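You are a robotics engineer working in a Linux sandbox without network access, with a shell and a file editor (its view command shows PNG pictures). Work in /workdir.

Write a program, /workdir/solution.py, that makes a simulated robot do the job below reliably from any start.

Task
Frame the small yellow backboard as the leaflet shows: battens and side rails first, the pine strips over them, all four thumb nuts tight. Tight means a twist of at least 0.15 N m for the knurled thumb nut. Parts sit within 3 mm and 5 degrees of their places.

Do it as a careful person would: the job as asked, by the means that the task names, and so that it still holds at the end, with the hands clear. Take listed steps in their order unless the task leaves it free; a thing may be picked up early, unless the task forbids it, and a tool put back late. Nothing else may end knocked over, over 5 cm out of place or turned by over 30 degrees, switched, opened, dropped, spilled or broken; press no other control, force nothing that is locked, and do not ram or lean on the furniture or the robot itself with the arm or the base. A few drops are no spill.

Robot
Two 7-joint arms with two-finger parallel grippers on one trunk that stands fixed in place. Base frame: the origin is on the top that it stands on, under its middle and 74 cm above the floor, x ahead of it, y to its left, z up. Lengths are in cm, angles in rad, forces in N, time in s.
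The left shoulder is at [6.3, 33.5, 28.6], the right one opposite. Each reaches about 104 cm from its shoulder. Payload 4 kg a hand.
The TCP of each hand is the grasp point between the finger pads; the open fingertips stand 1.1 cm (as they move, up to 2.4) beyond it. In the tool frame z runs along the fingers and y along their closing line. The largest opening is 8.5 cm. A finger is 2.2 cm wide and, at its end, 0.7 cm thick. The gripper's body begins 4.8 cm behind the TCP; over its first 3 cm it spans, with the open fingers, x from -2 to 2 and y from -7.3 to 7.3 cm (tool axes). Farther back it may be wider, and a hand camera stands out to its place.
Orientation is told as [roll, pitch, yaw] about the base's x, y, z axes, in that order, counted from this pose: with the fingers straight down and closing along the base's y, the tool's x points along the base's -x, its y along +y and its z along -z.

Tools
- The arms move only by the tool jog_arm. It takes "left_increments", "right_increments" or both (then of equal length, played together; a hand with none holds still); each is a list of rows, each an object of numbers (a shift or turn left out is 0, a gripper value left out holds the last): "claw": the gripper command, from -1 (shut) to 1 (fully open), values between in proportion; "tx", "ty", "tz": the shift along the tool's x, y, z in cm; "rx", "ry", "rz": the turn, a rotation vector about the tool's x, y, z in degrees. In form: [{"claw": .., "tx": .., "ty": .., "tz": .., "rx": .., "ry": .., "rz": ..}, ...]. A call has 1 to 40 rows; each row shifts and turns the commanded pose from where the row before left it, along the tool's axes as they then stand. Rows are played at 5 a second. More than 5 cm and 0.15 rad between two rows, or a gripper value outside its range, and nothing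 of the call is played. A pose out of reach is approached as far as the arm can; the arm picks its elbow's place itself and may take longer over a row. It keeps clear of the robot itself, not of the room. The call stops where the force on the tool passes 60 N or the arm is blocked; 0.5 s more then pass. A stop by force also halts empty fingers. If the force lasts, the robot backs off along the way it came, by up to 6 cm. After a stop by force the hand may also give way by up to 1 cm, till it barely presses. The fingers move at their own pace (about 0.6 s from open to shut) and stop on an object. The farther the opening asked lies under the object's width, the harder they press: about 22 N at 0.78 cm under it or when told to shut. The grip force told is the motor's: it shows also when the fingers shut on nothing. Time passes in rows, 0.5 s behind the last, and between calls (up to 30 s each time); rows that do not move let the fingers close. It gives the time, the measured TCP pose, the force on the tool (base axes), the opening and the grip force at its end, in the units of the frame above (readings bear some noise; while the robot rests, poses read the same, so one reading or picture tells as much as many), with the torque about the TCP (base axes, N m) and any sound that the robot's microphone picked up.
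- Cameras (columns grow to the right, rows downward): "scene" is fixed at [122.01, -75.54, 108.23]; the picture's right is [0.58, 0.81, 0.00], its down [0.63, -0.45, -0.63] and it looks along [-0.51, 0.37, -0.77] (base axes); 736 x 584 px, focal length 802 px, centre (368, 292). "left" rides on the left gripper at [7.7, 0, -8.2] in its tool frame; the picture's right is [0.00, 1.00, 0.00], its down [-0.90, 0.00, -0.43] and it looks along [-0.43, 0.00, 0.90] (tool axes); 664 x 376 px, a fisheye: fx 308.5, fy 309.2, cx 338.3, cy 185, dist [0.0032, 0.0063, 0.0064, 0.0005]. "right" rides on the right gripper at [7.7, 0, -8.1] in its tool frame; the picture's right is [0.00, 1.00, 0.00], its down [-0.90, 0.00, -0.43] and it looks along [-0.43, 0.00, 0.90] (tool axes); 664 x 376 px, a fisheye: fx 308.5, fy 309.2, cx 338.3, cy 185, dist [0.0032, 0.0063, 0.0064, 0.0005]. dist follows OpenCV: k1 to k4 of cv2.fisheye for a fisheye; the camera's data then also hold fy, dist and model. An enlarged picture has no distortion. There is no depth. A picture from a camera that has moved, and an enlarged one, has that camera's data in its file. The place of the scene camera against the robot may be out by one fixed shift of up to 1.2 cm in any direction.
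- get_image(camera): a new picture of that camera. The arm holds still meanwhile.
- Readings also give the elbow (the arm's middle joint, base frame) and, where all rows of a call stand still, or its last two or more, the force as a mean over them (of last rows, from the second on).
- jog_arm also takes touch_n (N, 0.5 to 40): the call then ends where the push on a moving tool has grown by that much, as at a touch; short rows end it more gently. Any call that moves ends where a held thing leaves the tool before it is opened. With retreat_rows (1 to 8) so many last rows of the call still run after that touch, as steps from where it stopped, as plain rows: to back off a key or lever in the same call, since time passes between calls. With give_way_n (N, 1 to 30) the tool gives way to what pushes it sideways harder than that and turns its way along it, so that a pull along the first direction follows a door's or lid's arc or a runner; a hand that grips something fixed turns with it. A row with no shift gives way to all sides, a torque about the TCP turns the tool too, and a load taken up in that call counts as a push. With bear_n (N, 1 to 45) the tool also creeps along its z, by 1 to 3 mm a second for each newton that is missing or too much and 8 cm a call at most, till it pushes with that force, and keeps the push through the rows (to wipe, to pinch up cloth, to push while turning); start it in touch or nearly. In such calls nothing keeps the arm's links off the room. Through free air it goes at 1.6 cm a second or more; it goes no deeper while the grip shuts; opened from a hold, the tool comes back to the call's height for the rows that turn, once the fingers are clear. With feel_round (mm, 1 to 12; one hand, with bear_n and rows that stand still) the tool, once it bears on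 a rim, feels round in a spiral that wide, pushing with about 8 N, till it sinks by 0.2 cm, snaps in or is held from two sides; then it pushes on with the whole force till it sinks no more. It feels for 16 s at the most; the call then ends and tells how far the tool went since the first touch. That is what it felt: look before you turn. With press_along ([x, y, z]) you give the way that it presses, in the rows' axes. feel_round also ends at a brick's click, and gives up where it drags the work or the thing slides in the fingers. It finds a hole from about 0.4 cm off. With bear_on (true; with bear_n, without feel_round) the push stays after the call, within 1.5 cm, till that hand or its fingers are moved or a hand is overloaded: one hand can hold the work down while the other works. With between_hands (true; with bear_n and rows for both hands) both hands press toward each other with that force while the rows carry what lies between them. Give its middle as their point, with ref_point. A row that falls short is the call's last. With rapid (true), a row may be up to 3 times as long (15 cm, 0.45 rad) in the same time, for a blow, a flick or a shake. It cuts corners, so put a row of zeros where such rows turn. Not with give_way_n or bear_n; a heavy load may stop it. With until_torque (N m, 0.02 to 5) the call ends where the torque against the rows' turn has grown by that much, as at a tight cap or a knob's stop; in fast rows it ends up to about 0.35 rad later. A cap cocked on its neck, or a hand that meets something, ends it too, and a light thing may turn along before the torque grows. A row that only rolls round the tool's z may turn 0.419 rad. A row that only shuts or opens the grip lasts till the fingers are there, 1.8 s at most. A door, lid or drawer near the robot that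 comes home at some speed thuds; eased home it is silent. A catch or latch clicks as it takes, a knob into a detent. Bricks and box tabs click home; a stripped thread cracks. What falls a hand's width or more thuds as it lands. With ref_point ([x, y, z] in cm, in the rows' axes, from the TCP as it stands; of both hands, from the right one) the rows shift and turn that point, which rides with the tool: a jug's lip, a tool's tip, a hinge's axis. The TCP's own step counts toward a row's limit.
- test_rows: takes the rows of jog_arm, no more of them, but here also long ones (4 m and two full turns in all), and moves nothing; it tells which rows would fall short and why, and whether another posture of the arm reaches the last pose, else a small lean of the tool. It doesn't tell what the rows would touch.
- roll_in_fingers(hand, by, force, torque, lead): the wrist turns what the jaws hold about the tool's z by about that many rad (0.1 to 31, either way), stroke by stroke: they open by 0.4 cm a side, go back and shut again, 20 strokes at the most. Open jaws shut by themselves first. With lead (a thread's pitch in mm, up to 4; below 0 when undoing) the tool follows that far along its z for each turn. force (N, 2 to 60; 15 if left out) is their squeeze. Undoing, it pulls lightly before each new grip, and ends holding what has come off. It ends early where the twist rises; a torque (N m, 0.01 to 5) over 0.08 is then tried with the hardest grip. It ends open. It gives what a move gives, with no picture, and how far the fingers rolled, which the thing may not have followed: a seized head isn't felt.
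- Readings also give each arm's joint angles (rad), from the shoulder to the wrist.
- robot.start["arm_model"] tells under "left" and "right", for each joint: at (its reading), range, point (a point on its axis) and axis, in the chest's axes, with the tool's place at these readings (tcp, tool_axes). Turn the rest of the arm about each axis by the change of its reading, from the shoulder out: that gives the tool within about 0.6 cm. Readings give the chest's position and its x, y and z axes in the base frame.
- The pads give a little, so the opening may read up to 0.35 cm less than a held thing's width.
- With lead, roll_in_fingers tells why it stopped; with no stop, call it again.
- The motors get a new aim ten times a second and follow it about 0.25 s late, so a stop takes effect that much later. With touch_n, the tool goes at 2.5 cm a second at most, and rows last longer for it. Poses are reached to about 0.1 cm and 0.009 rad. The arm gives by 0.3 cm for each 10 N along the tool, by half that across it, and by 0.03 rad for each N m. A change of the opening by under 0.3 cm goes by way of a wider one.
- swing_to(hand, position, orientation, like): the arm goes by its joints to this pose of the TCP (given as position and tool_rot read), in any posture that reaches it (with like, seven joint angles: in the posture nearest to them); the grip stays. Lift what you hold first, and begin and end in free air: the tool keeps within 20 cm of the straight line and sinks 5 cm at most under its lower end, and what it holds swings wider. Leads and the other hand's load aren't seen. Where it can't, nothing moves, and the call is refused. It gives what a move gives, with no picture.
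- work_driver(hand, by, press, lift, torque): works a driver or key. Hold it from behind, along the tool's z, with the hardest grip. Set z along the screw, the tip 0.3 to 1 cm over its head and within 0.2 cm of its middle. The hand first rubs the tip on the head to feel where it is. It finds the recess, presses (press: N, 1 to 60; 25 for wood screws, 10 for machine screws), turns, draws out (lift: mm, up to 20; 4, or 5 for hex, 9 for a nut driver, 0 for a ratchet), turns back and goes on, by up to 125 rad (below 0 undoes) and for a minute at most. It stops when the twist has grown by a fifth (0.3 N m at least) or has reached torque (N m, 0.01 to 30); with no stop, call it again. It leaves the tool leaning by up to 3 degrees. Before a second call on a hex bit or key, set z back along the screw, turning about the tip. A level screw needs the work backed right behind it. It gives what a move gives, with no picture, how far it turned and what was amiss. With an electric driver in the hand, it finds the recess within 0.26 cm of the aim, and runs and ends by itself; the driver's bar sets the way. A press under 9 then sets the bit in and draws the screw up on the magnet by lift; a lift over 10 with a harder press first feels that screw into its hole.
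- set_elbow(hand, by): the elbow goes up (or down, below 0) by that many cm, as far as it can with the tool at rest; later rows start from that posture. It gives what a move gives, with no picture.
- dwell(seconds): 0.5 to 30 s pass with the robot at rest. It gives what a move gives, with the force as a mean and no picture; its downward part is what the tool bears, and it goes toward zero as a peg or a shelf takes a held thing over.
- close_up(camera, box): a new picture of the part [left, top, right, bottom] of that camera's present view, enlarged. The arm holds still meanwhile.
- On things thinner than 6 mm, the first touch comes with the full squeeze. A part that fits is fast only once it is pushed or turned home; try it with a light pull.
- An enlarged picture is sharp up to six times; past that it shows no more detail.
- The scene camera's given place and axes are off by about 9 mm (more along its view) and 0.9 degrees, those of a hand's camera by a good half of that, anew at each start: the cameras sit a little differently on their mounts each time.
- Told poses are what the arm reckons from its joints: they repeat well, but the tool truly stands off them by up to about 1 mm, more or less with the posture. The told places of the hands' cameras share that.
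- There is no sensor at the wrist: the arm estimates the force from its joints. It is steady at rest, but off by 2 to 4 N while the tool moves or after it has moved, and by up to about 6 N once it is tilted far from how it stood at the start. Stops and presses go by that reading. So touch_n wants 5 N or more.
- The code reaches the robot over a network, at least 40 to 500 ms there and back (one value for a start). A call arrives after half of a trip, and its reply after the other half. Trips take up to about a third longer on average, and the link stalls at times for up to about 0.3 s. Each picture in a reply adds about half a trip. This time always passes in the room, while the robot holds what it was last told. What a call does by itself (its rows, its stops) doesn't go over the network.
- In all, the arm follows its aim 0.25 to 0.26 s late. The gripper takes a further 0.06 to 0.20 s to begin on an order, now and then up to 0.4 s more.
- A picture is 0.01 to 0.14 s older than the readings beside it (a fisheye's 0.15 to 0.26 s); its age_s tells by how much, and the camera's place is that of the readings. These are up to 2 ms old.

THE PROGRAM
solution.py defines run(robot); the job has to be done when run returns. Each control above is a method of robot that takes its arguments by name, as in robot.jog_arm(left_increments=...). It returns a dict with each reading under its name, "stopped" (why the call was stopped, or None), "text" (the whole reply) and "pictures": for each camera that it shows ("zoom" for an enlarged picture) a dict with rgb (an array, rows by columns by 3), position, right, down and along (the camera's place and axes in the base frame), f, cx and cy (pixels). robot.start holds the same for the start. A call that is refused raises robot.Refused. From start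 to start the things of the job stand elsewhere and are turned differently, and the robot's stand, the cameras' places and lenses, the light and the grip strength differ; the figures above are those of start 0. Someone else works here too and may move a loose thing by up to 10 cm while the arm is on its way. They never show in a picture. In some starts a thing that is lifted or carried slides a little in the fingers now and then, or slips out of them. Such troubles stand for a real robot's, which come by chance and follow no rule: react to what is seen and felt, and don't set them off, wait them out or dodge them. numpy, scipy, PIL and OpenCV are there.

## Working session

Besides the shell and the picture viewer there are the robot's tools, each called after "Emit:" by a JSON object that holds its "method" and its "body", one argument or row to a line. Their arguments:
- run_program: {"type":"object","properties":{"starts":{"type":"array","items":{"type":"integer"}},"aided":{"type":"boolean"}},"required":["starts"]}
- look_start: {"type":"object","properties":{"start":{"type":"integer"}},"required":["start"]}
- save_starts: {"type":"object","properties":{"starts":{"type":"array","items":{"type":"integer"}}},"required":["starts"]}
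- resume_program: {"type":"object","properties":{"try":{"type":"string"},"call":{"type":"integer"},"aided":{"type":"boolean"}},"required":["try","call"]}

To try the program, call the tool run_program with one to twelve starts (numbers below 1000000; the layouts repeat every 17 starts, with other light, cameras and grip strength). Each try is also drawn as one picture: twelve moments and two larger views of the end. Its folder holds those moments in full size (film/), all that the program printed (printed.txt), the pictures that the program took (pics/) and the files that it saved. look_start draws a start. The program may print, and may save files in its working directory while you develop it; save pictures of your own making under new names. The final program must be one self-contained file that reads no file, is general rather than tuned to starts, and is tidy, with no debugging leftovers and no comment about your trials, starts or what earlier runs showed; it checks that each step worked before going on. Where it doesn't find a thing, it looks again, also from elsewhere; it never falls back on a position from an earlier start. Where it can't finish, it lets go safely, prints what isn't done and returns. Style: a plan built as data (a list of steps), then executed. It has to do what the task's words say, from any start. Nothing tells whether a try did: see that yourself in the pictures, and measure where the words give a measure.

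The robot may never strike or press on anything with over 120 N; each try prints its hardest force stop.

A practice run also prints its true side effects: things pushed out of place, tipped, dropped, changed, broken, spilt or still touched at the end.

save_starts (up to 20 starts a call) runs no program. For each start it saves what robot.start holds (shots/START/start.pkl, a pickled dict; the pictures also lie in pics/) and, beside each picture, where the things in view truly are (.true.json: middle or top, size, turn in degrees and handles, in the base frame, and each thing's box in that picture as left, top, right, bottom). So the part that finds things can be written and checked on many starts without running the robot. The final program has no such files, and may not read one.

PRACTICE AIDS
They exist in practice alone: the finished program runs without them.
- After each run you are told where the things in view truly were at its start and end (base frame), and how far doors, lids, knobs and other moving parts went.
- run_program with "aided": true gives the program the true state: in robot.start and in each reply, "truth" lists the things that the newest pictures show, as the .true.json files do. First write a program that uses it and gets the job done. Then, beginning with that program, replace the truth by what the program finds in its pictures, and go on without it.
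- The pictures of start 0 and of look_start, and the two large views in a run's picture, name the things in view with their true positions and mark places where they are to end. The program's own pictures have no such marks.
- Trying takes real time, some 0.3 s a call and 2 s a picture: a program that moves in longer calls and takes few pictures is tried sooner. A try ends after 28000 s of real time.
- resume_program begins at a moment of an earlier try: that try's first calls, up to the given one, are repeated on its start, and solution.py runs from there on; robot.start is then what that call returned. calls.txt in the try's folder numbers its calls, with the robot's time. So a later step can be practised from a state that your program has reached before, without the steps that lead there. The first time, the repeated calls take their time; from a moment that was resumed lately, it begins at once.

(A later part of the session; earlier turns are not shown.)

```bash
cd /workdir; cat src/g_job.py
```

```text
# ---------------------------------------------------------------- the job

# Where the camera stands to look the table over: place, yaw, lean.
SURVEY = [((52, -28, 38), 90, 0), ((34, -20, 45), 180, 0), ((22, -8, 42), 270, 0), ((52, -7, 36), 270, 0),
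          ((58, -21, 43), 180, 10), ((85, -19, 43), 190, 22), ((80, -30, 40), 130, 25)]
HOME, HOME_JOINTS = [52, -26, 30], [0.15, 0.45, 0, 1.4, 0, 1.3, -1.7]
LEFT_PARK = (32, 14, 42)
ATTEMPTS = 7
GUARD = 9.0         # the push (N) that ends a move which should touch nothing
TIGHT = 0.28        # the twist (N m) that the nuts get
PITCH = 1.0         # of their thread (mm)
STUD = Shape()
STUD.rods.append((0, 0, 0.3, -0.95, -0.15))
STUD.add_circle(np.zeros(3), 0.2, 1, ROUND, 16)


def viewpoint(place, yaw, lean):
    return drawn_in(tool_pose(place, yaw, lean) @ frame(place=-CAMERA))


def slot(step):
    """A part's place in the backboard's frame."""
    return shift(step.x, step.y, step.z) @ turn('z', step.turn)


def engagement(step):
    """How far over its place a part first meets its pegs."""
    kind = KINDS[step.kind]
    return (STUD_TOP if kind.stud_holes or step.kind == 'nut' else DOWEL_TOP) - step.z + kind.size[2] / 2


def handiest(poses):
    """The pose that leaves the last joint most room, with the camera away from the leaflet."""
    return min(poses, key=lambda pose: abs(posture(pose)[0, 3] - 130))


def upright(place):
    return handiest([tool_pose(place, yaw) for yaw in range(0, 360, 5)])


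class Job:
    def __init__(self, robot):
        self.hand = Hand(robot)
        self.board = self.work_board = None
        self.loose, self.done = [], []
        self.part = self.held = self.width = None   # the part in the hand, its pose there, its width

    # ---- what stands where

    def supports(self):
        return Boxes([TABLE] + (self.work_board.boxes() + self.board.boxes()[:1] if self.work_board else []))

    def obstacles(self, but=None):
        """The pegs, the parts, the robot's own trunk, and the slope where the leaflet stands."""
        if self.work_board is None:
            return Boxes(ROBOT)
        leaflet = (self.work_board.pose @ shift(y=WORK_BOARD_SIZE[1] / 2 + 3.5) @ turn('x', -18) @ shift(0, 6, 13),
                   np.array([30.0, 6.0, 15.0]))
        boxes = [box for part in self.loose if part is not but for box in part.boxes()[:4]]
        return Boxes(boxes + self.board.boxes()[1:] + ROBOT + [leaflet])

    def occluders(self, but=None):
        things = [thing for thing in self.loose + [self.board] if thing is not but and thing.score > 0]
        return [box for thing in things for box in thing.boxes()] + ROBOT

    def missing(self):
        kinds = [step.kind for step in PLAN if step.action == 'fit' and step not in self.done]
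        for part in self.loose + ([self.part] if self.hand.holding else []):
            if part.score > 0 and part.kind in kinds:
                kinds.remove(part.kind)
        return kinds

    def rest(self, part, views):
        """Lays the part's pose level on what is under it, if the views agree with that as well."""
        _, width, height = KINDS[part.kind].size
        if tilt(part.pose) < 35:
            roll = 180 * (part.kind == 'nut' and part.pose[2, 2] < 0)
        elif tilt(part.pose) > 70 and part.kind != 'nut':
            roll, height = 90, width
        else:
            return
        lying = apply(part.pose, part.shape.core)
        floor = 0.0
        for board, size in ((self.work_board, WORK_BOARD_SIZE), (self.board, BACKBOARD_SIZE)):
            beyond = (abs(apply(invert(board.pose), lying)[:, :2]) - np.array(size[:2]) / 2).max(axis=1)
            if beyond[len(beyond) // 2] < 0:
                floor = board.place[2]
            elif beyond.min() < 1.0:
                return
        eye = views[-1].pose[:3, 3]
        place = eye + (part.place - eye) * (floor + height / 2 - eye[2]) / (part.place[2] - eye[2])
        level = Thing(part.kind, part.shape, frame(place=place) @ turn('z', heading(part.pose)) @ turn('x', roll))
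        freedom = np.array([3, 0.04, 3, 0.002, 0.3, 0.002]) if roll == 90 else LEVEL * (1, 1, 2, 1, 1, 1)
        if fit(level, views, FINE, freedom, self.occluders(part)) > part.score - 0.05:
            part.pose, part.score = level.pose, level.score

    def search(self, views, height=2.3):
        """Seeks the missing parts in the views; each one found replaces a doubted one."""
        known = [part for part in self.loose if part.score > 0]
        found = find_parts(views, self.missing(), known, self.board, height) if self.missing() else []
        for part in found:
            doubted = [old for old in self.loose if old.score == 0 and old.kind == part.kind]
            if doubted:
                self.loose.remove(min(doubted, key=lambda old: norm(old.place - part.place)))
            self.loose.append(part)
            self.rest(part, views)
        return found

    def recheck(self, parts, views):
        """Measures the parts anew, and doubts those that are no longer where they were."""
        for part in parts:
            fresh = Thing(part.kind, part.shape, part.pose)
            if fit(fresh, views, COARSE, LOOSE * (1, 1, 1, 0.4, 0.4, 1), self.occluders(part)) > FOUND + 0.1:
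                part.pose, part.score = fresh.pose, fresh.score
                self.rest(part, views)
            else:
                part.score = 0

    def survey(self, attempt=0):
        """Looks the whole table over, at each attempt from other places, and finds everything anew."""
        aside = (0, 0, 0) if attempt == 0 else ((attempt % 3 - 1) * 3, 3 * (-1) ** attempt, -3)
        twist = 15 * (-1) ** attempt * (attempt > 0)
        self.raise_elbow()
        views = []
        for place, yaw, lean in SURVEY:
            self.travel(viewpoint(np.add(place, aside), yaw + twist, lean), WIDE_OPEN)
            views.append(self.hand.look(WIDE))
        if self.board is None:
            sightings = [(view, find_backboard(view, BACKBOARD)) for view in views]
            sightings = [(view, board) for view, board in sightings if board and board.score > 0.7]
            if len(sightings) < 2:
                raise Setback('the backboard was not found')
            self.board = calibrate(sightings, self.hand.mount)
            rate(self.board, views)
        elif not self.refit_board(views):
            self.find_board(views)
        self.work_board = self.work_board or find_work_board(views, self.board.boxes() + ROBOT)
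        if self.work_board is None:
            raise Setback('the work board was not found')
        self.loose = []
        for height in (2.3, 4.0, 6.0):
            self.search(views, height)
        if not self.done:
            fit_mount([self.board] + [part for part in self.loose if tilt(part.pose) < 0.5], views, self.hand.mount)

    def refit_board(self, views):
        board = Thing('backboard', self.board.shape, self.board.pose)
        if fit(board, views, COARSE, LEVEL * (1, 1, 3, 1, 1, 1), self.occluders(self.board)) > FOUND:
            self.board = board
        return self.board is board

    def find_board(self, views):
        boards = [board for board in (find_backboard(view, self.board.shape) for view in views) if board]
        if not boards:
            raise Setback('the backboard was not found')
        best = max(boards, key=lambda board: board.score)
        level = shift(*best.place[:2], FACE) @ turn('z', heading(best.pose))
        self.board.pose = nearest_twin(level, self.board.pose)
        self.refit_board(views)

    def overlook(self):
        """Measures the backboard from above, and seeks it if it has been moved."""
        yaw = np.clip(heading(self.hand.pose @ DOWN) % 360, 80, 280)
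        place = self.board.place + (0, 0, 33) + 9 * tool_pose((0, 0, 0), yaw)[:3, 0]
        self.travel(viewpoint(place, yaw, 0), None if self.hand.holding else WIDE_OPEN)
        view = self.hand.look(WIDE)
        if self.hand.holding:
            view.gripper += self.part.shape.boxes_at(self.hand.pose @ self.held)
        if not self.refit_board([view]):
            self.find_board([view])
        return view

    def sight(self, step):
        """The step's part if it is on its pegs, and how far its highest end stands over its place."""
        nut = step.kind == 'nut'
        view = self.overlook() if step.action == 'fit' else None
        place = self.board.pose @ slot(step)
        if nut:
            self.travel(upright(place[:3, 3]) @ shift(-1.5, 0, -6.5), WIDE_OPEN)
            view = self.hand.look(CLOSE)
        stances = [(0, 0), (0.6, 0)] if nut else [(0, 0), (-1.2, 0), (0.8, -3), (0.8, 3), (engagement(step), 0)]
        tries = [Thing(step.kind, SHAPES[step.kind], place @ shift(z=z) @ turn('y', pitch)) for z, pitch in stances]
        for part in tries:
            if fit(part, [view], COARSE[1:], LOOSE * (1, 1, 1, 0.1, 0.2, 0.3), self.occluders()) > 0.85:
                break
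        part = max(tries, key=lambda part: part.score)
        error = to_twist(invert(place) @ part.pose)
        if part.score < 0.6 or norm(error[:2]) > 0.7 or error[2] < -0.5 or norm(error[3:]) > 0.2:
            return None, None
        return part, error[2] + abs(error[4]) * KINDS[step.kind].size[0] / 2

    # ---- moving about

    def travel(self, goal, opening=None):
        """Goes to the goal, no higher over things than it takes to keep clear of them."""
        start = self.hand.pose
        points = gripper_points(round(max(self.hand.opening, opening or 0), 1))[::2]
        if self.hand.holding:
            points = np.vstack([points, apply(self.held, part_points(self.part))])
        around = self.supports(), self.obstacles()

        def room(pose):
            return min(boxes.clearance(apply(pose, points)) for boxes in around)

        need = min(1.0, room(start) - 0.1, room(goal) - 0.1)
        for height in min(start[2, 3], goal[2, 3]) + np.array([0, 1.5, 3, 4.5, 6, 8, 11, 15, 20, 30]):
            ends = [drawn_in(shift(z=height - pose[2, 3]) @ pose) if height > pose[2, 3] + 0.01 else pose
                    for pose in (start, goal)]
            count = int(5 + norm(goal[:3, 3] - start[:3, 3]) / 2 + abs(np.diff(posture(ends)[:, 3])[0]) / 8)
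            if all(room(pose) > need for pose in between(*ends, np.linspace(0, 1, count))):
                break
        route = [pose for pose in ends if pose is not start and pose is not goal]
        self.hand.move(*route, goal, opening=opening)
        if norm(self.hand.pose[:3, 3] - goal[:3, 3]) > 0.6:
            self.hand.move(goal)
        if norm(self.hand.pose[:3, 3] - goal[:3, 3]) > 2.0:
            raise Setback('the arm fell short')

    def swing_home(self):
        self.hand.call('swing_to', hand='right', position=HOME, orientation=[0, 0, np.pi / 2], like=HOME_JOINTS)

    def raise_elbow(self):
        """Brings the arm back to its usual posture if the elbow has wandered aside."""
        if abs(self.hand.readings['right_joint angles'][2]) > 0.9:
            self.travel(tool_pose(HOME, 90))
            self.swing_home()

    def get_ready(self):
        """Parks the left hand high up beside the leaflet and brings the right one over the work."""
        hand = self.hand
        hand.call('jog_arm', **{
            side + '_increments': [{'tz': float(hand.pose_of(side)[2, 3] - height) / 8}] * 8
            for side, height in (('left', 40), ('right', 38))})
        left = hand.pose_of('left')
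        way = left[:3, :3].T @ (LEFT_PARK - left[:3, 3])
        count = int(norm(way) / 4) + 1
        hand.call('jog_arm', left_increments=[dict(zip(('tx', 'ty', 'tz'), map(float, way / count)))] * count)
        self.swing_home()

    def free_hand(self):
        """Lays down what the hand holds, and draws it up from the work."""
        hand = self.hand
        if hand.holding:
            self.set_down()
        elif hand.pose[2, 3] < 12:
            hand.let_go(max(hand.opening, 3.4))
            hand.move(approach(hand.pose, 5), step=1.5)

    # ---- taking a part

    def grasps(self, part):
        return plan_grasps(part, self.supports(), self.obstacles(part), self.hand.pose)

    def grasp_for(self, part):
        for grasp in itertools.islice(self.grasps(part), 25):
            if self.hand.can_follow(lookout(grasp.pose), approach(grasp.pose, 3), grasp.pose):
                return grasp
        raise Setback(f'there is no way to take the {part.kind}')

    def choose(self, step):
        """The part of the step's kind that is handiest to take."""
        place = apply(self.board.pose, (step.x, step.y, 0))
        options = []
        for part in self.loose:
            if part.kind == step.kind and part.score > 0:
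                options += [(grasp.cost + norm(part.place - place) / 30, part)
                            for grasp in itertools.islice(self.grasps(part), 1)]
        if not options:
            raise Setback(f'no {step.kind} can be taken')
        return min(options, key=lambda option: option[0])[1]

    def look_closely(self, part, pose):
        """Measures the part from over a grasp pose; returns it, or the one found in its stead."""
        self.travel(lookout(pose), WIDE_OPEN)
        views = [self.hand.look(TALL)]
        if part.kind == 'nut' and tilt(part.pose) > 8:
            pivot = frame(place=part.place)
            twists = (-70, 70) if posture(pose)[0, 3] > 180 else (70, -70)
            others = [shift(z=4) @ pivot @ turn('z', twist) @ invert(pivot) @ lookout(pose) for twist in twists]
            for other in [other for other in others if in_reach(other)[0]][:1]:
                self.travel(other)
                views.append(self.hand.look(TALL))
        near = [other for other in self.loose if other is part
                or other.score > 0 and Boxes(other.boxes()).clearance([part.place]) < 5
                and views[0].shows(apply(other.pose, other.shape.core)).mean() > 0.7]
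        self.recheck(near, views)
        for other in [part] + self.search(views):
            if other.kind == part.kind and other.score > 0:
                return other
        raise Setback(f'the {part.kind} is no longer where it was')

    def pick(self, part):
        """Takes the part, lifts it, and looks how it lies in the fingers."""
        hand, looked_from = self.hand, None
        self.raise_elbow()
        for _ in range(4):
            grasp = self.grasp_for(part)
            if looked_from is not None and norm(looked_from[:3, 3] - grasp.pose[:3, 3]) < 4:
                break
            looked_from = grasp.pose
            part = self.look_closely(part, grasp.pose)
        self.travel(approach(grasp.pose, 3.0), grasp.opening)
        hand.settle(approach(grasp.pose, 3.0), 0, 0.08 if part.kind == 'nut' else 0.15)
        if hand.move(grasp.pose, step=0.6, touch_n=GUARD) and hand.pose[2, 3] > grasp.pose[2, 3] + 0.4:
            raise Setback(f'the fingers met something on the way to the {part.kind}')
        self.held = invert(hand.pose) @ grasp.pose @ grasp.held
        hand.pinch(retreat(grasp.opening) > 0)
        if hand.opening < grasp.width - 0.6:
            raise Setback(f'the fingers missed the {part.kind}')
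        self.loose.remove(part)
        self.part, self.width, hand.holding = part, grasp.width, True
        hand.rise(1.2, step=0.3)
        hand.rise(1.8, step=0.8)
        self.measure_held(hand.look(CLOSE if part.kind == 'nut' else TALL))

    def measure_held(self, view):
        """Finds the part in the fingers again, in case it has slid; returns it if it is seen."""
        kind, tool = self.part.kind, self.hand.pose
        if self.hand.opening < 0.6:
            self.hand.holding = False
            raise Setback(f'the {kind} slipped out of the fingers')
        if kind == 'nut':
            freedom = np.array([0.4, 0.4, 0.3, 0.1, 0.1, 0.01])
            starts = [move @ self.held for move in (np.eye(4), shift(-0.5), shift(0.5), shift(z=0.5))]
            starts += [frame(place=self.held[:3, 3]) @ turn('y', pitch) @ frame(self.held[:3, :3])
                       for pitch in (-20, 20, -45, 45)]
        else:
            freedom = np.array([0.6, 0.15, 0.4, 0.02, 0.08, 0.02])
            starts = [turn('y', pitch) @ self.held for pitch in (0, -10, 10)]
            starts += [self.held @ shift(slide) for slide in sorted(np.r_[-10:0, 1:11], key=abs)]
        tries = []
        for start in starts:
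            part = Thing(kind, self.part.shape.without(END), tool @ start)
            if fit(part, [view], COARSE[1:] + FINE[-1:], freedom) > 0.8 and not tries:
                break
            tries.append(part)
        else:
            part = max(tries, key=lambda part: rate(Thing(kind, self.part.shape, part.pose), [view]) + part.score
                       - 0.03 * norm(part.place - tries[0].place))
        if part.score < 0.6:
            return None
        self.held = invert(tool) @ part.pose
        return part

    def set_down(self):
        """Lays the held part flat on a free spot of the work board."""
        hand, part = self.hand, self.part
        landings = plan_landings(part, self.held, self.width, self.work_board, self.obstacles(), hand.pose)
        pose = next((pose for pose in itertools.islice(landings, 0, 200, 10)
                     if hand.can_follow(shift(z=3) @ pose, pose)), None)
        if pose is None:
            raise Setback(f'there is no room to lay the {part.kind} down')
        self.travel(shift(z=2.5) @ pose)
        hand.move(pose, step=0.5, touch_n=6.0)
        lying = hand.pose @ self.held
        hand.let_go(hand.opening + 1.4)
        hand.move(hand.pose @ shift(z=-3.0), shift(z=2) @ hand.pose @ shift(z=-3.0), step=1.0)
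        part.pose = shift(*lying[:2, 3], WORK_BOARD_SIZE[2] + KINDS[part.kind].size[2] / 2) @ turn('z', heading(lying))
        self.loose.append(part)

    def take(self, step):
        """Ends with a part for the step in the hand, gripped fit to be put in its place."""
        self.pick(self.choose(step))
        for _ in range(4):
            if is_handy(self.part, self.held):
                return
            self.set_down()
            self.pick(self.part)
        raise Setback(f'the {step.kind} does not come to lie flat')

    # ---- putting a part in its place

    def seats(self, step):
        """The tool's poses that hold the part in its place, one for each way round."""
        place = self.board.pose @ slot(step)
        held = self.held if self.held[2, 2] < 0 else self.held @ turn('x', 180)
        return [place @ turn('z', angle) @ invert(held) for angle in range(0, 360, 5 if step.kind == 'nut' else 180)]

    def line_up(self, step):
        """Looks at the held part and its pegs in one picture; returns the tool's pose for its place."""
        hand, nut = self.hand, step.kind == 'nut'
        rise = STUD_TOP + 1.0 - step.z + KINDS[step.kind].size[2] / 2
        for _ in range(3):
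            inward = self.board.pose[:3, :3] @ np.array([-step.x, -step.y, 0]) / np.hypot(step.x, step.y)
            seat = handiest(self.seats(step))
            self.travel(frame(place=(0, 0, rise) + (-1.8 * seat[:3, 0] if nut else 3.6 * inward)) @ seat)
            view = hand.look(CLOSE if nut else TALL)
            part = self.measure_held(view)
            if part is None or not is_handy(part, self.held):
                raise Setback(f'the {step.kind} has shifted in the fingers')
            if nut:
                expected = self.board.pose @ shift(step.x, step.y, STUD_TOP)
                thing = Thing('stud', STUD, expected)
                fit(thing, [view], FINE, np.array([0.3, 0.3, 0.03, 0.002, 0.002, 0.01]), part.boxes())
            else:
                expected = self.board.pose
                thing = Thing('backboard', self.board.shape, expected)
                fit(thing, [view], COARSE[2:], np.array([0.3, 0.3, 0.1, 0.002, 0.002, 0.004]),
                    part.boxes() + self.occluders(self.board))
            self.last=thing
            if thing.score > (0.2 if nut else 0.4) and norm(thing.place - expected[:3, 3]) < 0.4:
                seat = max(self.seats(step), key=lambda pose: pose[:3, 0] @ seat[:3, 0])
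                return thing.pose @ invert(expected) @ seat
            self.overlook()
        raise Setback('the pegs are not seen where they should be')

    def hover(self, step, lever, tolerance):
        """Brings the held part just over its pegs; returns the tool's height for its place."""
        hand, seat = self.hand, self.line_up(step)
        above = shift(z=engagement(step) + 0.4) @ seat
        hand.move(shift(z=hand.pose[2, 3] - above[2, 3]) @ above, above, step=0.8)
        hand.settle(above, lever, tolerance)
        return seat[2, 3]

    def press_home(self, step, floor):
        """Pushes the held bar down till the tool is at this height; returns whether it is on its pegs.

        A bar that goes between two others is shaken lengthwise while its ends pass their edges.
        """
        hand, kind = self.hand, KINDS[step.kind]
        along = (self.board.pose @ slot(step))[:3, 0]
        for _ in range(3):
            gap, sways, poses = hand.pose[2, 3] - floor, itertools.cycle((0.3, 0, -0.3, 0)), [hand.pose]
            height = gap
            while height > -0.2:
                between_edges = kind.stud_holes is None and abs(height - kind.size[2]) < 0.4
                height -= 0.07 if between_edges else 0.3
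                poses.append(frame(place=between_edges * next(sways) * along + (0, 0, height - gap)) @ poses[0])
            hand.jog(rows_through(poses), touch_n=15.0)
            if hand.pose[2, 3] - floor > 0.3:
                hand.bear_down(18.0, 8, feel_round=3.0)
            if hand.pose[2, 3] - floor < 0.3:
                break
        return hand.pose[2, 3] - floor < engagement(step) - 0.45

    def release(self):
        self.hand.let_go(3.9)
        self.hand.rise(4.0)

    def slide_on(self, step):
        """Pushes the held bar down over its pegs and lets go of it."""
        kind = KINDS[step.kind]
        for _ in range(3):
            if self.press_home(step, self.hover(step, kind.stud_holes or kind.dowel_holes, 0.06)):
                return self.release()
            self.hand.rise(1.2, step=0.5)
        raise Setback(f'the {step.kind} does not go over its pegs')

    def press_again(self, step, bar):
        """Grips a bar that hangs on its pegs and pushes it down."""
        hand = self.hand
        reach = TIP + 0.4 - KINDS[step.kind].size[2] / 2
        pose = handiest([tool_pose(bar.place + (0, 0, reach), heading(bar.pose) + half) for half in (0, 180)])
        self.travel(shift(z=4) @ pose, 4.4)
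        hand.move(pose, step=0.6, touch_n=GUARD)
        hand.pinch(False)
        self.press_home(step, hand.pose[2, 3] - bar.place[2] + self.board.place[2] + step.z)
        self.release()

    def run_down(self, step):
        """Turns the nut between the fingers down its stud till it is tight, and lets go of it."""
        hand = self.hand
        hand.holding = False
        for _ in range(6):
            if hand.call('roll_in_fingers', hand='right', by=31, force=15, torque=TIGHT, lead=PITCH):
                return self.release()
            if hand.opening < 2.6:
                break
            hand.move(tool_pose((*hand.pose[:2, 3], self.board.place[2] + step.z + TIP - 0.1),
                                heading(hand.pose @ DOWN)), step=0.5)
        raise Setback('the nut does not get tight')

    def screw_on(self, step):
        """Sets the held nut on its stud and turns it down."""
        hand = self.hand
        for _ in range(3):
            floor = self.hover(step, 0, 0.04)
            hand.bear_down(5.0, 6)
            if hand.pose[2, 3] - floor > engagement(step) - 0.15:
                hand.bear_down(8.0, 5, feel_round=3.0)
            if 0.3 < hand.pose[2, 3] - floor < engagement(step) - 0.15:
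                return self.run_down(step)
            hand.rise(floor + engagement(step) + 1.0 - hand.pose[2, 3], step=0.5)
        raise Setback('the nut does not go onto its stud')

    def tighten(self, step, nut):
        """Grips a nut that is on its stud and turns it on."""
        pose = upright(nut.place + (0, 0, TIP - 0.3))
        self.travel(shift(z=2.5) @ pose, 4.2)
        self.hand.settle(shift(z=2.5) @ pose, 0, 0.1)
        self.hand.move(pose, step=0.6, touch_n=GUARD)
        self.run_down(step)

    # ---- the steps

    def carry_out(self, step, attempt):
        """One attempt at a step.  After a failed one, the part may be anywhere, in its place too."""
        nut, part = step.kind == 'nut', None
        if attempt:
            self.free_hand()
        if step.action == 'tighten':
            if attempt:
                self.overlook()
            part, _ = self.sight(step)
            if part is None:
                raise Setback('the nut is not on its stud')
            self.tighten(step, part)
        else:
            if attempt and self.work_board:
                part, _ = self.sight(step)
            if part is None:
                if attempt or self.work_board is None:
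                    self.survey(attempt)
                self.take(step)
                (self.screw_on if nut else self.slide_on)(step)
        for _ in range(3):
            part, gap = self.sight(step)
            if part is None:
                break
            if gap < (0.3 if nut else 0.65):
                return
            (self.tighten if nut else self.press_again)(step, part)
        raise Setback(f'the {step.kind} does not sit in its place')

    def see_to(self, step):
        """Tries a step till it has worked; returns whether it has."""
        for attempt in range(ATTEMPTS):
            try:
                self.carry_out(step, attempt)
            except Setback as setback:
                print(f'{step.action} {step.kind}: {setback}')
                continue
            if step.action == 'fit':
                self.board.shape = self.board.shape.joined(SHAPES[step.kind], slot(step))
            self.done.append(step)
            return True
        return False

    def withdraw(self):
        """Leaves the hand empty and clear of the work."""
        for _ in range(3):
            try:
                self.free_hand()
                self.travel(tool_pose(HOME, 90), WIDE_OPEN)
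                return
            except Setback as setback:
                print(f'withdrawing: {setback}')


def run(robot):
    job = Job(robot)
    try:
        job.get_ready()
        all(job.see_to(step) for step in PLAN)
    except Setback as setback:
        print(f'getting ready: {setback}')
    job.withdraw()
    left = [f'{step.action} {step.kind}' for step in PLAN if step not in job.done]
    print('Not done: ' + ', '.join(left) if left else 'The backboard is framed and all four nuts are tight.')
```

```bash
cd /workdir; cat dev/trace.py dev/x2.py dev/lg.sh dev/build.sh dev/off.py; ls runs
```

```text
# ================= dev tracing =================
import pickle as _pk, time as _tm, traceback as _tb
_OUT=open('out.txt','w'); _T0=_tm.time(); _PICS=[]; _JOB=[None]; _N=[0]
def P(*a):
    print(*a,file=_OUT,flush=True)
def F(x,d=2): return np.array2string(np.round(np.asarray(x,float),d)+0.,separator=',',max_line_width=200,suppress_small=True).replace(' ','')
def D(p): return f'{p.kind}{F(p.place)} h{heading(p.pose):.1f} T{tilt(p.pose):.0f} s{p.score:.2f}'
def TP(T):
    q=posture(T)[0]; return f'{F(T[:3,3])} yaw{(q[3]+q[1])%360:.1f} l{q[4]:.1f} r{q[5]:.1f} d{q[6]:.0f}'
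class _Spy:
    def __init__(s,r): s.r=r; s.start=r.start; s.Refused=r.Refused
    def __getattr__(s,n):
        def f(**k):
            t=_tm.time(); _N[0]+=1
            try: r=getattr(s.r,n)(**k)
            except Exception as e: P('   #%d'%_N[0],n,'EXC',repr(e)[:300]); raise
            rows=k.get('right_increments'); opt={a:b for a,b in k.items() if a not in('right_increments','left_increments','press_along','camera','hand')}
            if n=='close_up': _PICS.append(dict(pic=r['pictures']['zoom'],tool=_JOB[0].hand.pose,opening=_JOB[0].hand.opening,mount=_JOB[0].hand.mount.copy(),call=_N[0])); P(f'   #{_N[0]} PIC {len(_PICS)-1}')
            elif n=='test_rows':
                if 'every row' not in r['text']: P(f'   #{_N[0]} test',r['text'][:300].replace('\n',' | '))
            elif 'right_position' in r:
                T=frame(Rotation.from_euler('xyz',r['right_tool_rot']).as_matrix(),r['right_position'])@DOWN
                ex=' | '.join(l for l in r['text'].split('\n') if not l.startswith(('left','right','chest','time_s')) and l.strip())
                P(f'   #{_N[0]} {n[:4]}{len(rows) if rows else ""}',opt or '',TP(T),'F'+F(r['right_ft_force'],0),'Mz%.2f'%r['right_moment'][2],'o%.2f'%r['right_opening'],'q'+F(r['right_joint angles'],1),'t%.0f/%.0f'%(r['time_s'],_tm.time()-_T0),ex[:400])
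            return r
        return f
def _wrap(name,after=None,before=None):
    g=getattr(Job,name)
    def f(self,*a,**k):
        _JOB[0]=self
        if before: P(before(self,*a))
        try: r=g(self,*a,**k)
        except Setback as e: P(' !!',name,e); raise
        if after: P(after(self,r,*a))
        return r
    setattr(Job,name,f)
_wrap('get_ready')
_wrap('survey',lambda s,r,*a:'SURVEY mount'+F(to_twist(s.hand.mount),3)+' '+D(s.board)+' '+D(s.work_board)+'\n  '+'\n  '.join(D(p) for p in s.loose))
def _save(s,step,attempt):
    if s.work_board: _pk.dump(dict(board=s.board.pose,wb=s.work_board.pose,loose=[(p.kind,p.pose,p.score) for p in s.loose],done=[PLAN.index(d) for d in s.done],mount=s.hand.mount),open(f'state{_N[0]}.pkl','wb'))
    return f'=== STEP {PLAN.index(step)} {step.action} {step.kind} attempt {attempt} after call {_N[0]}'
_wrap('carry_out',before=_save)
def _H(s): return F(s.held[:3,3])+' rot'+F(np.degrees(to_twist(nearest_twin(s.held@(DOWN if s.held[2,2]<0 else np.eye(4)),np.eye(4)))[3:]),1)
_wrap('grasp_for',lambda s,g,p:f' grasp {D(p)} -> c{g.cost:.1f} {TP(g.pose)} o{g.opening} skew{(heading(g.pose@g.held)-heading(p.pose)+90)%180-90:.0f} x{g.held[0,3]:.1f}')
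_wrap('recheck',lambda s,r,ps,v:' recheck '+'; '.join(D(p) for p in ps))
_wrap('search',lambda s,r,*v:' search '+'; '.join(D(p) for p in r)+' missing '+str(s.missing()))
_wrap('measure_held',lambda s,r,v:' held '+_H(s)+(f' s{r.score:.2f}' if r else ' UNSEEN')+f' handy={is_handy(s.part,s.held)}',lambda s,v:' held before '+_H(s))
_wrap('line_up',lambda s,r,st:' line_up '+TP(r)+' vs board '+F(handiest(s.seats(st))[:3,3])+f' s{s.last.score:.2f}')
_wrap('overlook',lambda s,r:' overlook '+D(s.board))
_wrap('sight',lambda s,r,st:' SIGHT '+D(r[0])+f' gap{r[1]:.2f} err'+F(to_twist(invert(s.board.pose@slot(st))@r[0].pose),2) if r[0] else ' SIGHT none')
_wrap('set_down',lambda s,r:' set down '+D(s.part)); _wrap('pick'); _wrap('press_again',before=lambda *a:' PRESS AGAIN')
def restore(job,file):
    d=_pk.load(open(file,'rb')); job.hand.mount[:]=d['mount']; sh=BACKBOARD
    job.done=[PLAN[i] for i in d['done']]
    for st in job.done[:12]: sh=sh.joined(SHAPES[st.kind],slot(st))
    job.board=Thing('backboard',sh,d['board'],1); job.work_board=Thing('work board',WORK_BOARD,d['wb'],1)
    job.loose=[Thing(k,SHAPES[k],p,s) for k,p,s in d['loose']]; _JOB[0]=job
_run=run
def traced(body):
    def run(robot):
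        try: body(_Spy(robot))
        except BaseException as e:
            P(_tb.format_exc()); print('CRASH',repr(e)[:200])
        finally:
            for p in _PICS: p['pic']=dict(p['pic'],rgb=cv2.imencode('.jpg',p['pic']['rgb'][...,::-1],[1,96])[1])
            _pk.dump(_PICS,open('views.pkl','wb')); P('END real %.0f cpu %.0f'%(_tm.time()-_T0,_tm.process_time()))
    return run
run=traced(_run)
def _body(robot):
    job=Job(robot); job.get_ready(); job.survey()
    far=max([p for p in job.loose if p.kind!='nut'],key=lambda p:p.place[0]); near=min([p for p in job.loose if p.kind!='nut'],key=lambda p:p.place[0])
    todo=[far]+([near] if near.place[0]<14 else [])+[p for p in job.loose if p.kind=='nut' and (tilt(p.pose)>8 or p.place[0]<16)]
    for part in todo:
        P('=== FETCH',D(part),'after call',_N[0])
        try:
            job.pick(part)
            for i in range(4):
                h=is_handy(job.part,job.held); job.set_down()
                if h or part.kind!='nut': break
                job.pick(job.part)
            print('ok',part.kind,i)
        except Setback as e:
            print(part.kind,e); job.free_hand()
run=traced(_body)
#!/bin/bash
# compact log: dev/lg.sh run [from] [to]
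sed -n "${2:-1},${3:-9999}p" runs/$1/out.txt | grep -v -E "PIC|jog_1  |search  missing \[\]|held before" | sed -E 's/ q\[[^]]*\]//; s/ Mz[-0-9.]+//; s/stopped in row ([0-9]+) \(right hand\): the force on the tool changed.*/TOUCH\1/; s/^   //; s/\/[0-9]+ / /' | cut -c1-${W:-200}
#!/bin/bash
# usage: dev/build.sh [tail files...]  -> core.py (importable) and solution.py (core + tails)
cd /workdir; cat src/[a-z]_*.py > dev/core.py
if [ "$1" != "-n" ]; then cat dev/core.py "$@" > solution.py; fi
import sys,pickle,json,time,numpy as np,cv2
sys.path.insert(0,'/workdir/dev')
from core import *
import core
from mont import mont
DOWN_=np.diag([-1.,1,-1])
def toolpose(s,h='right'): return frame(Rotation.from_euler('xyz',s[h+'_tool_rot']).as_matrix()@DOWN_,s[h+'_position'])
def load(run,mount=None):
    mount=np.eye(4) if mount is None else mount
    L=pickle.load(open(run+'/log.pkl','rb'))
    V=[]
    for l in L:
        if l['cam']=='right' and l['box'] is not None:
            v=View(l['pic'],toolpose(l['state']),l['state']['right_opening'],mount); v.rgb=l['pic']['rgb']; V.append(v)
    return V,mount
NM={'small yellow backboard':'backboard','yellow frame batten':'batten','brown side rail':'side rail','short pine cover strip':'short strip','long pine cover strip':'long strip','knurled thumb nut':'nut','picture frame leaflet':'leaf','frame work board':'work'}
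def truth(start):
    t=json.load(open(f'/workdir/shots/{start%17}/pics/000_scene.true.json'))['things']
    return [(NM[x['name']],np.array(x['centre']),x['yaw'],x['tilt']) for x in t]
def draw(v,things,scale=1,others=(),boxes=False):
    im=cv2.resize(v.rgb,None,fx=scale,fy=scale,interpolation=cv2.INTER_CUBIC)
    for t in things:
        m=v.match(t,0.15,others)
        if m is None: continue
        for p,w in zip(v.pixels(m.seen),m.weights):
            cv2.circle(im,(int((p[0]+.5)*scale),int((p[1]+.5)*scale)),1,(0,0,255) if w>.4 else (255,0,0),-1)
    if boxes:
        for T,h in v.gripper:
            P=v.pixels(apply(invert(v.pose)@T,SIGNS*h))*scale
            for i in range(8):
                for j in (1,2,4):
                    if not i&j and abs(P[[i,i|j]]).max()<5000: cv2.line(im,tuple(P[i].astype(int)),tuple(P[i|j].astype(int)),(0,255,0),1)
    return im
STARTS=[17,19,20,21,22,24,26,28,29,30,31,32]
def loadv(run):
    L=pickle.load(open(f'/workdir/runs/{run}/views.pkl','rb')); V=[]
    class Lazy(list):
        def __getitem__(s,i):
            l=list.__getitem__(s,i)
            pic=dict(l['pic'],rgb=cv2.imdecode(l['pic']['rgb'],1)[...,::-1].copy())
            v=View(pic,l['tool'],l['opening'],l['mount'].copy()); v.rgb=pic['rgb']; v.call=l['call']; v.opening=l['opening']; return v
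    return Lazy(L)
002_start6
003_start1
004_start1
005_start1
006_start1
007_start1
008_start1
009_start11
009_start15
009_start2
010_start17
010_start19
010_start20
010_start21
010_start22
010_start24
010_start26
010_start28
010_start29
010_start30
010_start31
010_start32
011_start35
011_start36
011_start40
011_start47
tmp
```

```bash
cd /workdir; cat src/b_shapes.py src/c_vision.py
```

```text
# ---------------------------------------------------------------- shapes

SIDE, END, HOLE, ROUND = range(4)
SIGNS = np.array(list(itertools.product((-1, 1), repeat=3)))


class Shape:
    """A rigid thing: its edges, its upright rods, and the boxes that it fills.

    An edge row holds a point, its tangent, the normals of the two faces and the edge's sort.
    """

    def __init__(self):
        self.edges = np.zeros((0, 13))
        self.rods = []
        self.boxes = []
        self.core = np.zeros((1, 3))

    def add_edges(self, points, tangent, first, second, sort):
        columns = [np.broadcast_to(c, points.shape) for c in (points, tangent, first, second)]
        self.edges = np.vstack([self.edges, np.column_stack(columns + [np.full(len(points), sort)])])

    def add_box(self, size, z=0.0):
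        half, axes = np.array(size) / 2, np.eye(3)
        self.boxes.append((shift(z=z), half))
        for along, a, b in ((0, 1, 2), (1, 0, 2), (2, 0, 1)):
            count = int(np.clip(size[along] / 0.6, (7, 7, 4)[along], 40))
            spread = (np.arange(count) + 0.5) / count * 2 - 1
            for sign_a, sign_b in itertools.product((-1, 1), repeat=2):
                first, second = sign_a * axes[a], sign_b * axes[b]
                points = (spread[:, None] * axes[along] + first + second) * half + (0, 0, z)
                self.add_edges(points, axes[along], first, second, END if along else SIDE)

    def add_circle(self, centre, radius, face, sort, count=12):
        angle = np.arange(count) * 2 * np.pi / count
        out = np.c_[np.cos(angle), np.sin(angle), 0 * angle]
        face = np.array([0, 0, face])
        self.add_edges(centre + radius * out, np.cross((0, 0, 1), out), face,
                       face if sort == HOLE else out, sort)

    def add_peg(self, x, y, radius, top, tip_radius):
        self.rods.append((x, y, radius, 0.1, top - 0.2))
        self.add_circle(np.array([x, y, top]), tip_radius, 1, ROUND, 8)
        self.boxes.append((shift(x, y, top / 2), np.array([0.75 * radius, 0.75 * radius, top / 2])))

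    def joined(self, other, pose):
        """This shape with another one fixed to it at a pose that is not tilted."""
        whole = Shape()
        moved = other.edges.copy()
        moved[:, :12] = (moved[:, :12].reshape(-1, 3) @ pose[:3, :3].T).reshape(-1, 12)
        moved[:, :3] += pose[:3, 3]
        x, y, z = pose[:3, 3]
        whole.edges = np.vstack([self.edges, moved])
        whole.rods = self.rods + [(x, y, r, z + low, z + high) for _, _, r, low, high in other.rods]
        whole.boxes = self.boxes + other.boxes_at(pose)
        return whole

    def without(self, sort):
        shape = copy.copy(self)
        shape.edges = self.edges[self.edges[:, 12] != sort]
        return shape

    def boxes_at(self, pose):
        return [(pose @ place, half) for place, half in self.boxes]

    def outline(self, eye):
        """Points, tangents and sorts of the edges that face an eye given in the shape's frame."""
        sight = eye - self.edges[:, :3]
        sight /= np.linalg.norm(sight, axis=1)[:, None]
        facing = np.maximum((sight * self.edges[:, 6:9]).sum(1), (sight * self.edges[:, 9:12]).sum(1))
        rows = [self.edges[facing > np.where(self.edges[:, 12] == HOLE, 0.3, 0.02)][:, [0, 1, 2, 3, 4, 5, 12]]]
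        for x, y, radius, low, high in self.rods:
            away = eye[:2] - (x, y)
            if norm(away) > 3 * radius:
                angles = np.arctan2(away[1], away[0]) + np.array([-1, 1]) * np.arccos(radius / norm(away))
                rows.append([(x + radius * np.cos(a), y + radius * np.sin(a), z, 0, 0, 1, ROUND)
                             for a in angles for z in np.linspace(low, high, 3 + int(1.5 * (high - low)))])
        rows = np.vstack(rows)
        return rows[:, :3], rows[:, 3:6], rows[:, 6].astype(int)


def bar_shape(kind):
    shape = Shape()
    shape.add_box(kind.size)
    shape.core = np.linspace(-0.45, 0.45, 15)[:, None] * (kind.size[0], 0, 0)
    for x, radius in ((kind.dowel_holes, 0.46), (kind.stud_holes, 0.375)):
        for sign, face in itertools.product((-1, 1), repeat=2) if x else ():
            shape.add_circle(np.array([sign * x, 0, face * kind.size[2] / 2]), radius, face, HOLE, 16)
    return shape


def nut_shape(radius=1.265, collar=0.68, step=-0.25):
    """A knurled disc on a collar."""
    shape = Shape()
    for r, low, high in ((radius, step, 0.6), (collar, -0.6, step)):
        half = np.array([0.92 * r, 0.39 * r, (high - low) / 2])
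        shape.boxes += [(shift(z=(low + high) / 2) @ turn('z', angle), half) for angle in (0, 45, 90, 135)]
        shape.rods.append((0, 0, r, low + 0.12, high - 0.12))
        shape.add_circle(np.array([0, 0, low]), r, -1, ROUND, int(24 * r))
    shape.add_circle(np.array([0, 0, 0.6]), radius, 1, ROUND, 40)
    for face in (-1, 1):
        shape.add_circle(np.array([0, 0, 0.6 * face]), 0.33, face, HOLE, 16)
    return shape


def board_shape(size, pegs=False):
    """A board whose frame lies in the middle of its upper face."""
    shape = Shape()
    shape.add_box(size, -size[2] / 2)
    if pegs:
        for a, b in itertools.product((-1, 1), repeat=2):
            shape.add_peg(6.0 * a, 8.8 * b, 0.4, DOWEL_TOP, 0.29)
            shape.add_peg(12.8 * a, 4.0 * b, 0.4, DOWEL_TOP, 0.29)
            shape.add_peg(12.8 * a, 8.8 * b, 0.3, STUD_TOP, 0.2)
    return shape


SHAPES = {name: nut_shape() if name == 'nut' else bar_shape(kind) for name, kind in KINDS.items()}
BACKBOARD = board_shape(BACKBOARD_SIZE, pegs=True)
WORK_BOARD = board_shape(WORK_BOARD_SIZE)


class Thing:
    """A shape at a pose, with how well the pictures bear it out."""

    def __init__(self, kind, shape, pose, score=0.0):
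        self.kind, self.shape, self.pose, self.score = kind, shape, pose, score

    @property
    def place(self):
        return self.pose[:3, 3]

    def boxes(self):
        return self.shape.boxes_at(self.pose)


class Boxes:
    """Boxes, each a pose and half sizes, packed for quick tests of many points."""

    def __init__(self, boxes):
        self.into = invert(np.reshape([pose for pose, _ in boxes], (-1, 4, 4)))[:, :3].astype(np.float32)
        self.halves = np.array([half for _, half in boxes], np.float32).reshape(-1, 3, 1)

    def local(self, points):
        """The points in each box's axes, by box, axis and point."""
        points = np.vstack([np.transpose(points), np.ones(len(points))]).astype(np.float32)
        return (self.into.reshape(-1, 4) @ points).reshape(-1, 3, points.shape[1])

    def clearance(self, points):
        """The least gap between the points and the boxes, below 0 if a point lies inside."""
        return float((np.abs(self.local(points)) - self.halves).max(axis=1).min(initial=np.inf))

    def hide(self, eye, points):
        """Which of the points are hidden from the eye."""
        start = self.local([eye])
        ray = self.local(points) - start + 1e-6
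        near, far = (0.04 - self.halves - start) / ray, (self.halves - 0.04 - start) / ray
        enter, leave = np.minimum(near, far).max(axis=1), np.maximum(near, far).min(axis=1)
        return ((enter < leave) & (enter < 1) & (leave > 0)).any(axis=0)


def finger_reach(opening):
    """How far the fingertips stand beyond the TCP."""
    return float(np.interp(opening, (2.4, 3.3, 5.0, 7.0, 8.5), (2.4, 2.33, 2.08, 1.6, 1.08)))


def gripper_boxes(opening):
    """The fingers, the gripper's body, the wrist and the camera, in the tool frame."""
    tip, inner = finger_reach(opening), opening / 2
    boxes = []
    for side in (-1, 1):
        for low, high, thick in ((0, 1.2, 0.8), (1.2, 2.6, 1.3), (2.6, 4.2, 2.0), (4.2, 7.2, 3.4)):
            boxes.append((shift(0, side * (inner + thick / 2), tip - (low + high) / 2),
                          np.array([1.1 if low < 4 else 1.9, thick / 2, (high - low) / 2])))
    boxes.append((shift(z=-6.3), np.array([2.0, 6.3 + opening / 8.5, 1.5])))
    boxes.append((shift(z=-20.0), np.array([4.2, 4.6, 12.2])))
    boxes.append((shift(7.9, 0, -10.6), np.array([2.2, 2.6, 2.4])))
    return boxes


# ---------------------------------------------------------------- fitting shapes to pictures

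Match = namedtuple('Match', 'points seen normals targets weights sorts')
LOOSE = np.array([1.0, 1.0, 1.0, 0.3, 0.3, 0.3])
LEVEL = np.array([3.0, 3.0, 0.02, 0.002, 0.002, 0.3])
MOUNT_ERROR = np.array([0.6, 0.6, 0.6, 0.015, 0.015, 0.015])
COARSE, FINE = (0.8, 0.6, 0.4, 0.25, 0.15, 0.1), (0.3, 0.2, 0.1, 0.06)


class View:
    """An enlarged picture of the hand camera.  `mount` corrects the camera's told pose."""

    def __init__(self, picture, tool, opening, mount):
        left, _, right = np.linalg.svd(np.column_stack([picture[k] for k in ('right', 'down', 'along')]))
        self.told = frame(left @ right, picture['position'])
        self.mount, self.tool = mount, tool
        self.focal, self.centre = picture['f'], np.array([picture['cx'], picture['cy']]) - 0.5
        self.tone = np.log(picture['rgb'].astype(np.float32) + 30)
        self.gripper = [(tool @ pose, half + 0.12) for pose, half in gripper_boxes(opening)[:-2]]
        self.blurred = {}

    @property
    def pose(self):
        return self.told @ self.mount

    def pixels(self, seen):
        return self.centre + self.focal * seen[:, :2] / np.maximum(seen[:, 2:], 0.1)

    def inside(self, pixels, margin):
        return ((pixels > margin) & (pixels < np.array(self.tone.shape[1::-1]) - 1 - margin)).all(axis=1)

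    def shows(self, points, margin=5):
        points = np.atleast_2d(points)
        pixels = self.pixels(apply(invert(self.pose), points))
        return self.inside(pixels, margin) & ~Boxes(self.gripper).hide(self.pose[:3, 3], points)

    def sample(self, level, pixels):
        if level not in self.blurred:
            self.blurred[level] = cv2.GaussianBlur(self.tone, (0, 0), 0.7 * level)
        return cv2.remap(self.blurred[level], pixels.astype(np.float32), None, cv2.INTER_LINEAR,
                         borderMode=cv2.BORDER_REPLICATE)

    def match(self, thing, reach, others=()):
        """Seeks an edge in the picture within reach of each visible edge point of the thing."""
        camera = self.pose
        points, tangents, sorts = thing.shape.outline(apply(invert(thing.pose), camera[:3, 3]))
        relative = invert(camera) @ thing.pose
        seen = apply(relative, points)
        pixels = self.pixels(seen)
        along = self.pixels(apply(relative, points + 0.01 * tangents)) - pixels
        length = np.linalg.norm(along, axis=1) + 1e-9
        keep = (seen[:, 2] > 2) & self.inside(pixels, 4) & (length * seen[:, 2] > 0.002 * self.focal)
        if keep.any():
            keep[keep] = ~Boxes(self.gripper + thing.boxes() + list(others)).hide(
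                camera[:3, 3], apply(thing.pose, points[keep]))
        if keep.sum() < 6:
            return None
        points, seen, pixels, sorts = points[keep], seen[keep], pixels[keep], sorts[keep]
        along = along[keep] / length[keep, None]
        normals = np.c_[-along[:, 1], along[:, 0]]
        span = np.maximum(2.0, reach * self.focal / seen[:, 2])
        span[sorts == HOLE] = np.minimum(span, 0.4 * self.focal / seen[:, 2])[sorts == HOLE]
        level = int(2 ** np.clip(np.round(np.log2(np.median(span) / 6)), 0, 4))
        steps = np.linspace(-1, 1, 25)
        grid = pixels[:, None] + (steps * span[:, None])[..., None] * normals[:, None]
        across, lengthwise = (
            np.linalg.norm(self.sample(level, grid + level * d[:, None])
                           - self.sample(level, grid - level * d[:, None]), axis=2)
            for d in (normals, along))
        contrast = across - 0.6 * lengthwise
        before, here, after = across[:, :-2], across[:, 1:-1], across[:, 2:]
        firm = np.clip(contrast[:, 1:-1], 0, None) * ((here > before) & (here >= after))
        best = (np.sqrt(firm) * np.exp(-0.7 * steps[1:-1] ** 2)).argmax(axis=1)
        before, here, after, firm = (a[np.arange(len(best)), best] for a in (before, here, after, firm))
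        finer = np.clip(0.5 * (after - before) / np.maximum(2 * here - before - after, 1e-6), -0.5, 0.5)
        offsets = (steps[best + 1] + finer / 12) * span
        weights = firm ** 2 / (firm ** 2 + 0.07 ** 2)
        return Match(points, seen, normals, pixels + offsets[:, None] * normals, weights, sorts)

    def errors(self, match, pose):
        """How far (cm) each matched point lies off its edge, and how that grows as it moves."""
        seen = apply(invert(self.pose) @ pose, match.points)
        depth = match.seen[:, 2]
        errors = ((self.pixels(seen) - match.targets) * match.normals).sum(1) * depth / self.focal
        slopes = np.c_[match.normals, -(match.normals * seen[:, :2]).sum(1) / seen[:, 2]]
        return errors, slopes, seen


def adjust(entries, reach, mount=None):
    """Least-squares steps that bring things, and the mount if given, to their matched edges.

    An entry holds a thing, its (view, match) pairs, its expected pose and its freedom about that.
    """
    for _ in range(2):
        strength = np.concatenate([freedom for *_, freedom in entries] + [MOUNT_ERROR]) ** -2.0
        drift = [to_twist(invert(prior) @ thing.pose) for thing, _, prior, _ in entries]
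        drift.append(np.zeros(6) if mount is None else to_twist(mount))
        matrix, vector = np.diag(strength), strength * np.concatenate(drift)
        for i, (thing, matches, _, _) in enumerate(entries):
            columns = np.r_[6 * i:6 * i + 6, -6:0]
            for view, match in matches:
                if match is None:
                    continue
                errors, slopes, seen = view.errors(match, thing.pose)
                own = slopes @ (invert(view.pose) @ thing.pose)[:3, :3]
                camera = -np.c_[slopes, np.cross(seen, slopes)] * (mount is not None)
                rows = np.c_[own, np.cross(match.points, own), camera]
                noise = np.maximum(0.5 * reach, 0.7 * seen[:, 2] / view.focal)
                weights = match.weights / (noise ** 2 + 2 * errors ** 2) / 2
                matrix[np.ix_(columns, columns)] += rows.T @ (weights[:, None] * rows)
                vector[columns] += rows.T @ (weights * errors)
        steps = -np.linalg.solve(matrix, vector).reshape(-1, 6)
        for (thing, *_), step in zip(entries, steps):
            thing.pose = thing.pose @ from_twist(step)
        if mount is not None:
            mount[:] = mount @ from_twist(steps[-1])


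def fit(thing, views, reaches, freedom=LOOSE, others=()):
    """Moves the thing until its edges meet those in the views, and returns its score.

    `freedom` tells how far it may be expected to be from where it began, in its own axes.
    """
    prior = thing.pose
    for reach in reaches:
        adjust([(thing, [(view, view.match(thing, reach, others)) for view in views], prior, freedom)], reach)
    return rate(thing, views, others)


def fit_mount(things, views, mount):
    """Refines the camera's mount together with level things that several views show."""
    priors = [thing.pose for thing in things]
    for reach in FINE:
        adjust([(thing, [(view, view.match(thing, reach)) for view in views], prior, LEVEL)
                for thing, prior in zip(things, priors)], reach, mount)


def support(thing, views, others=()):
    """For each sort of edge: the share that the views bear out, and how many points they show."""
    found, shown = np.zeros(4), np.zeros(4)
    for view in views:
        match = view.match(thing, 0.15, others)
        if match is not None:
            errors = view.errors(match, thing.pose)[0]
            close = np.exp(-(errors / (0.05 + 1.0 * match.seen[:, 2] / view.focal)) ** 2)
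            found += np.bincount(match.sorts, match.weights * close, 4)
            shown += np.bincount(match.sorts, minlength=4)
    return found / np.maximum(shown, 1), shown


def rate(thing, views, others=()):
    """Scores a thing from 0 to 1; every sort of edge has to be there, and enough of it in view."""
    shares, shown = support(thing, views, others)
    weights = np.minimum(shown / (30, 7, 12, 20), 1)
    mean = np.exp((weights * np.log(shares + 0.02)).sum() / max(weights.sum(), 1e-9))
    thing.score = float(mean * min(1.0, weights.sum() / 1.8))
    return thing.score
```

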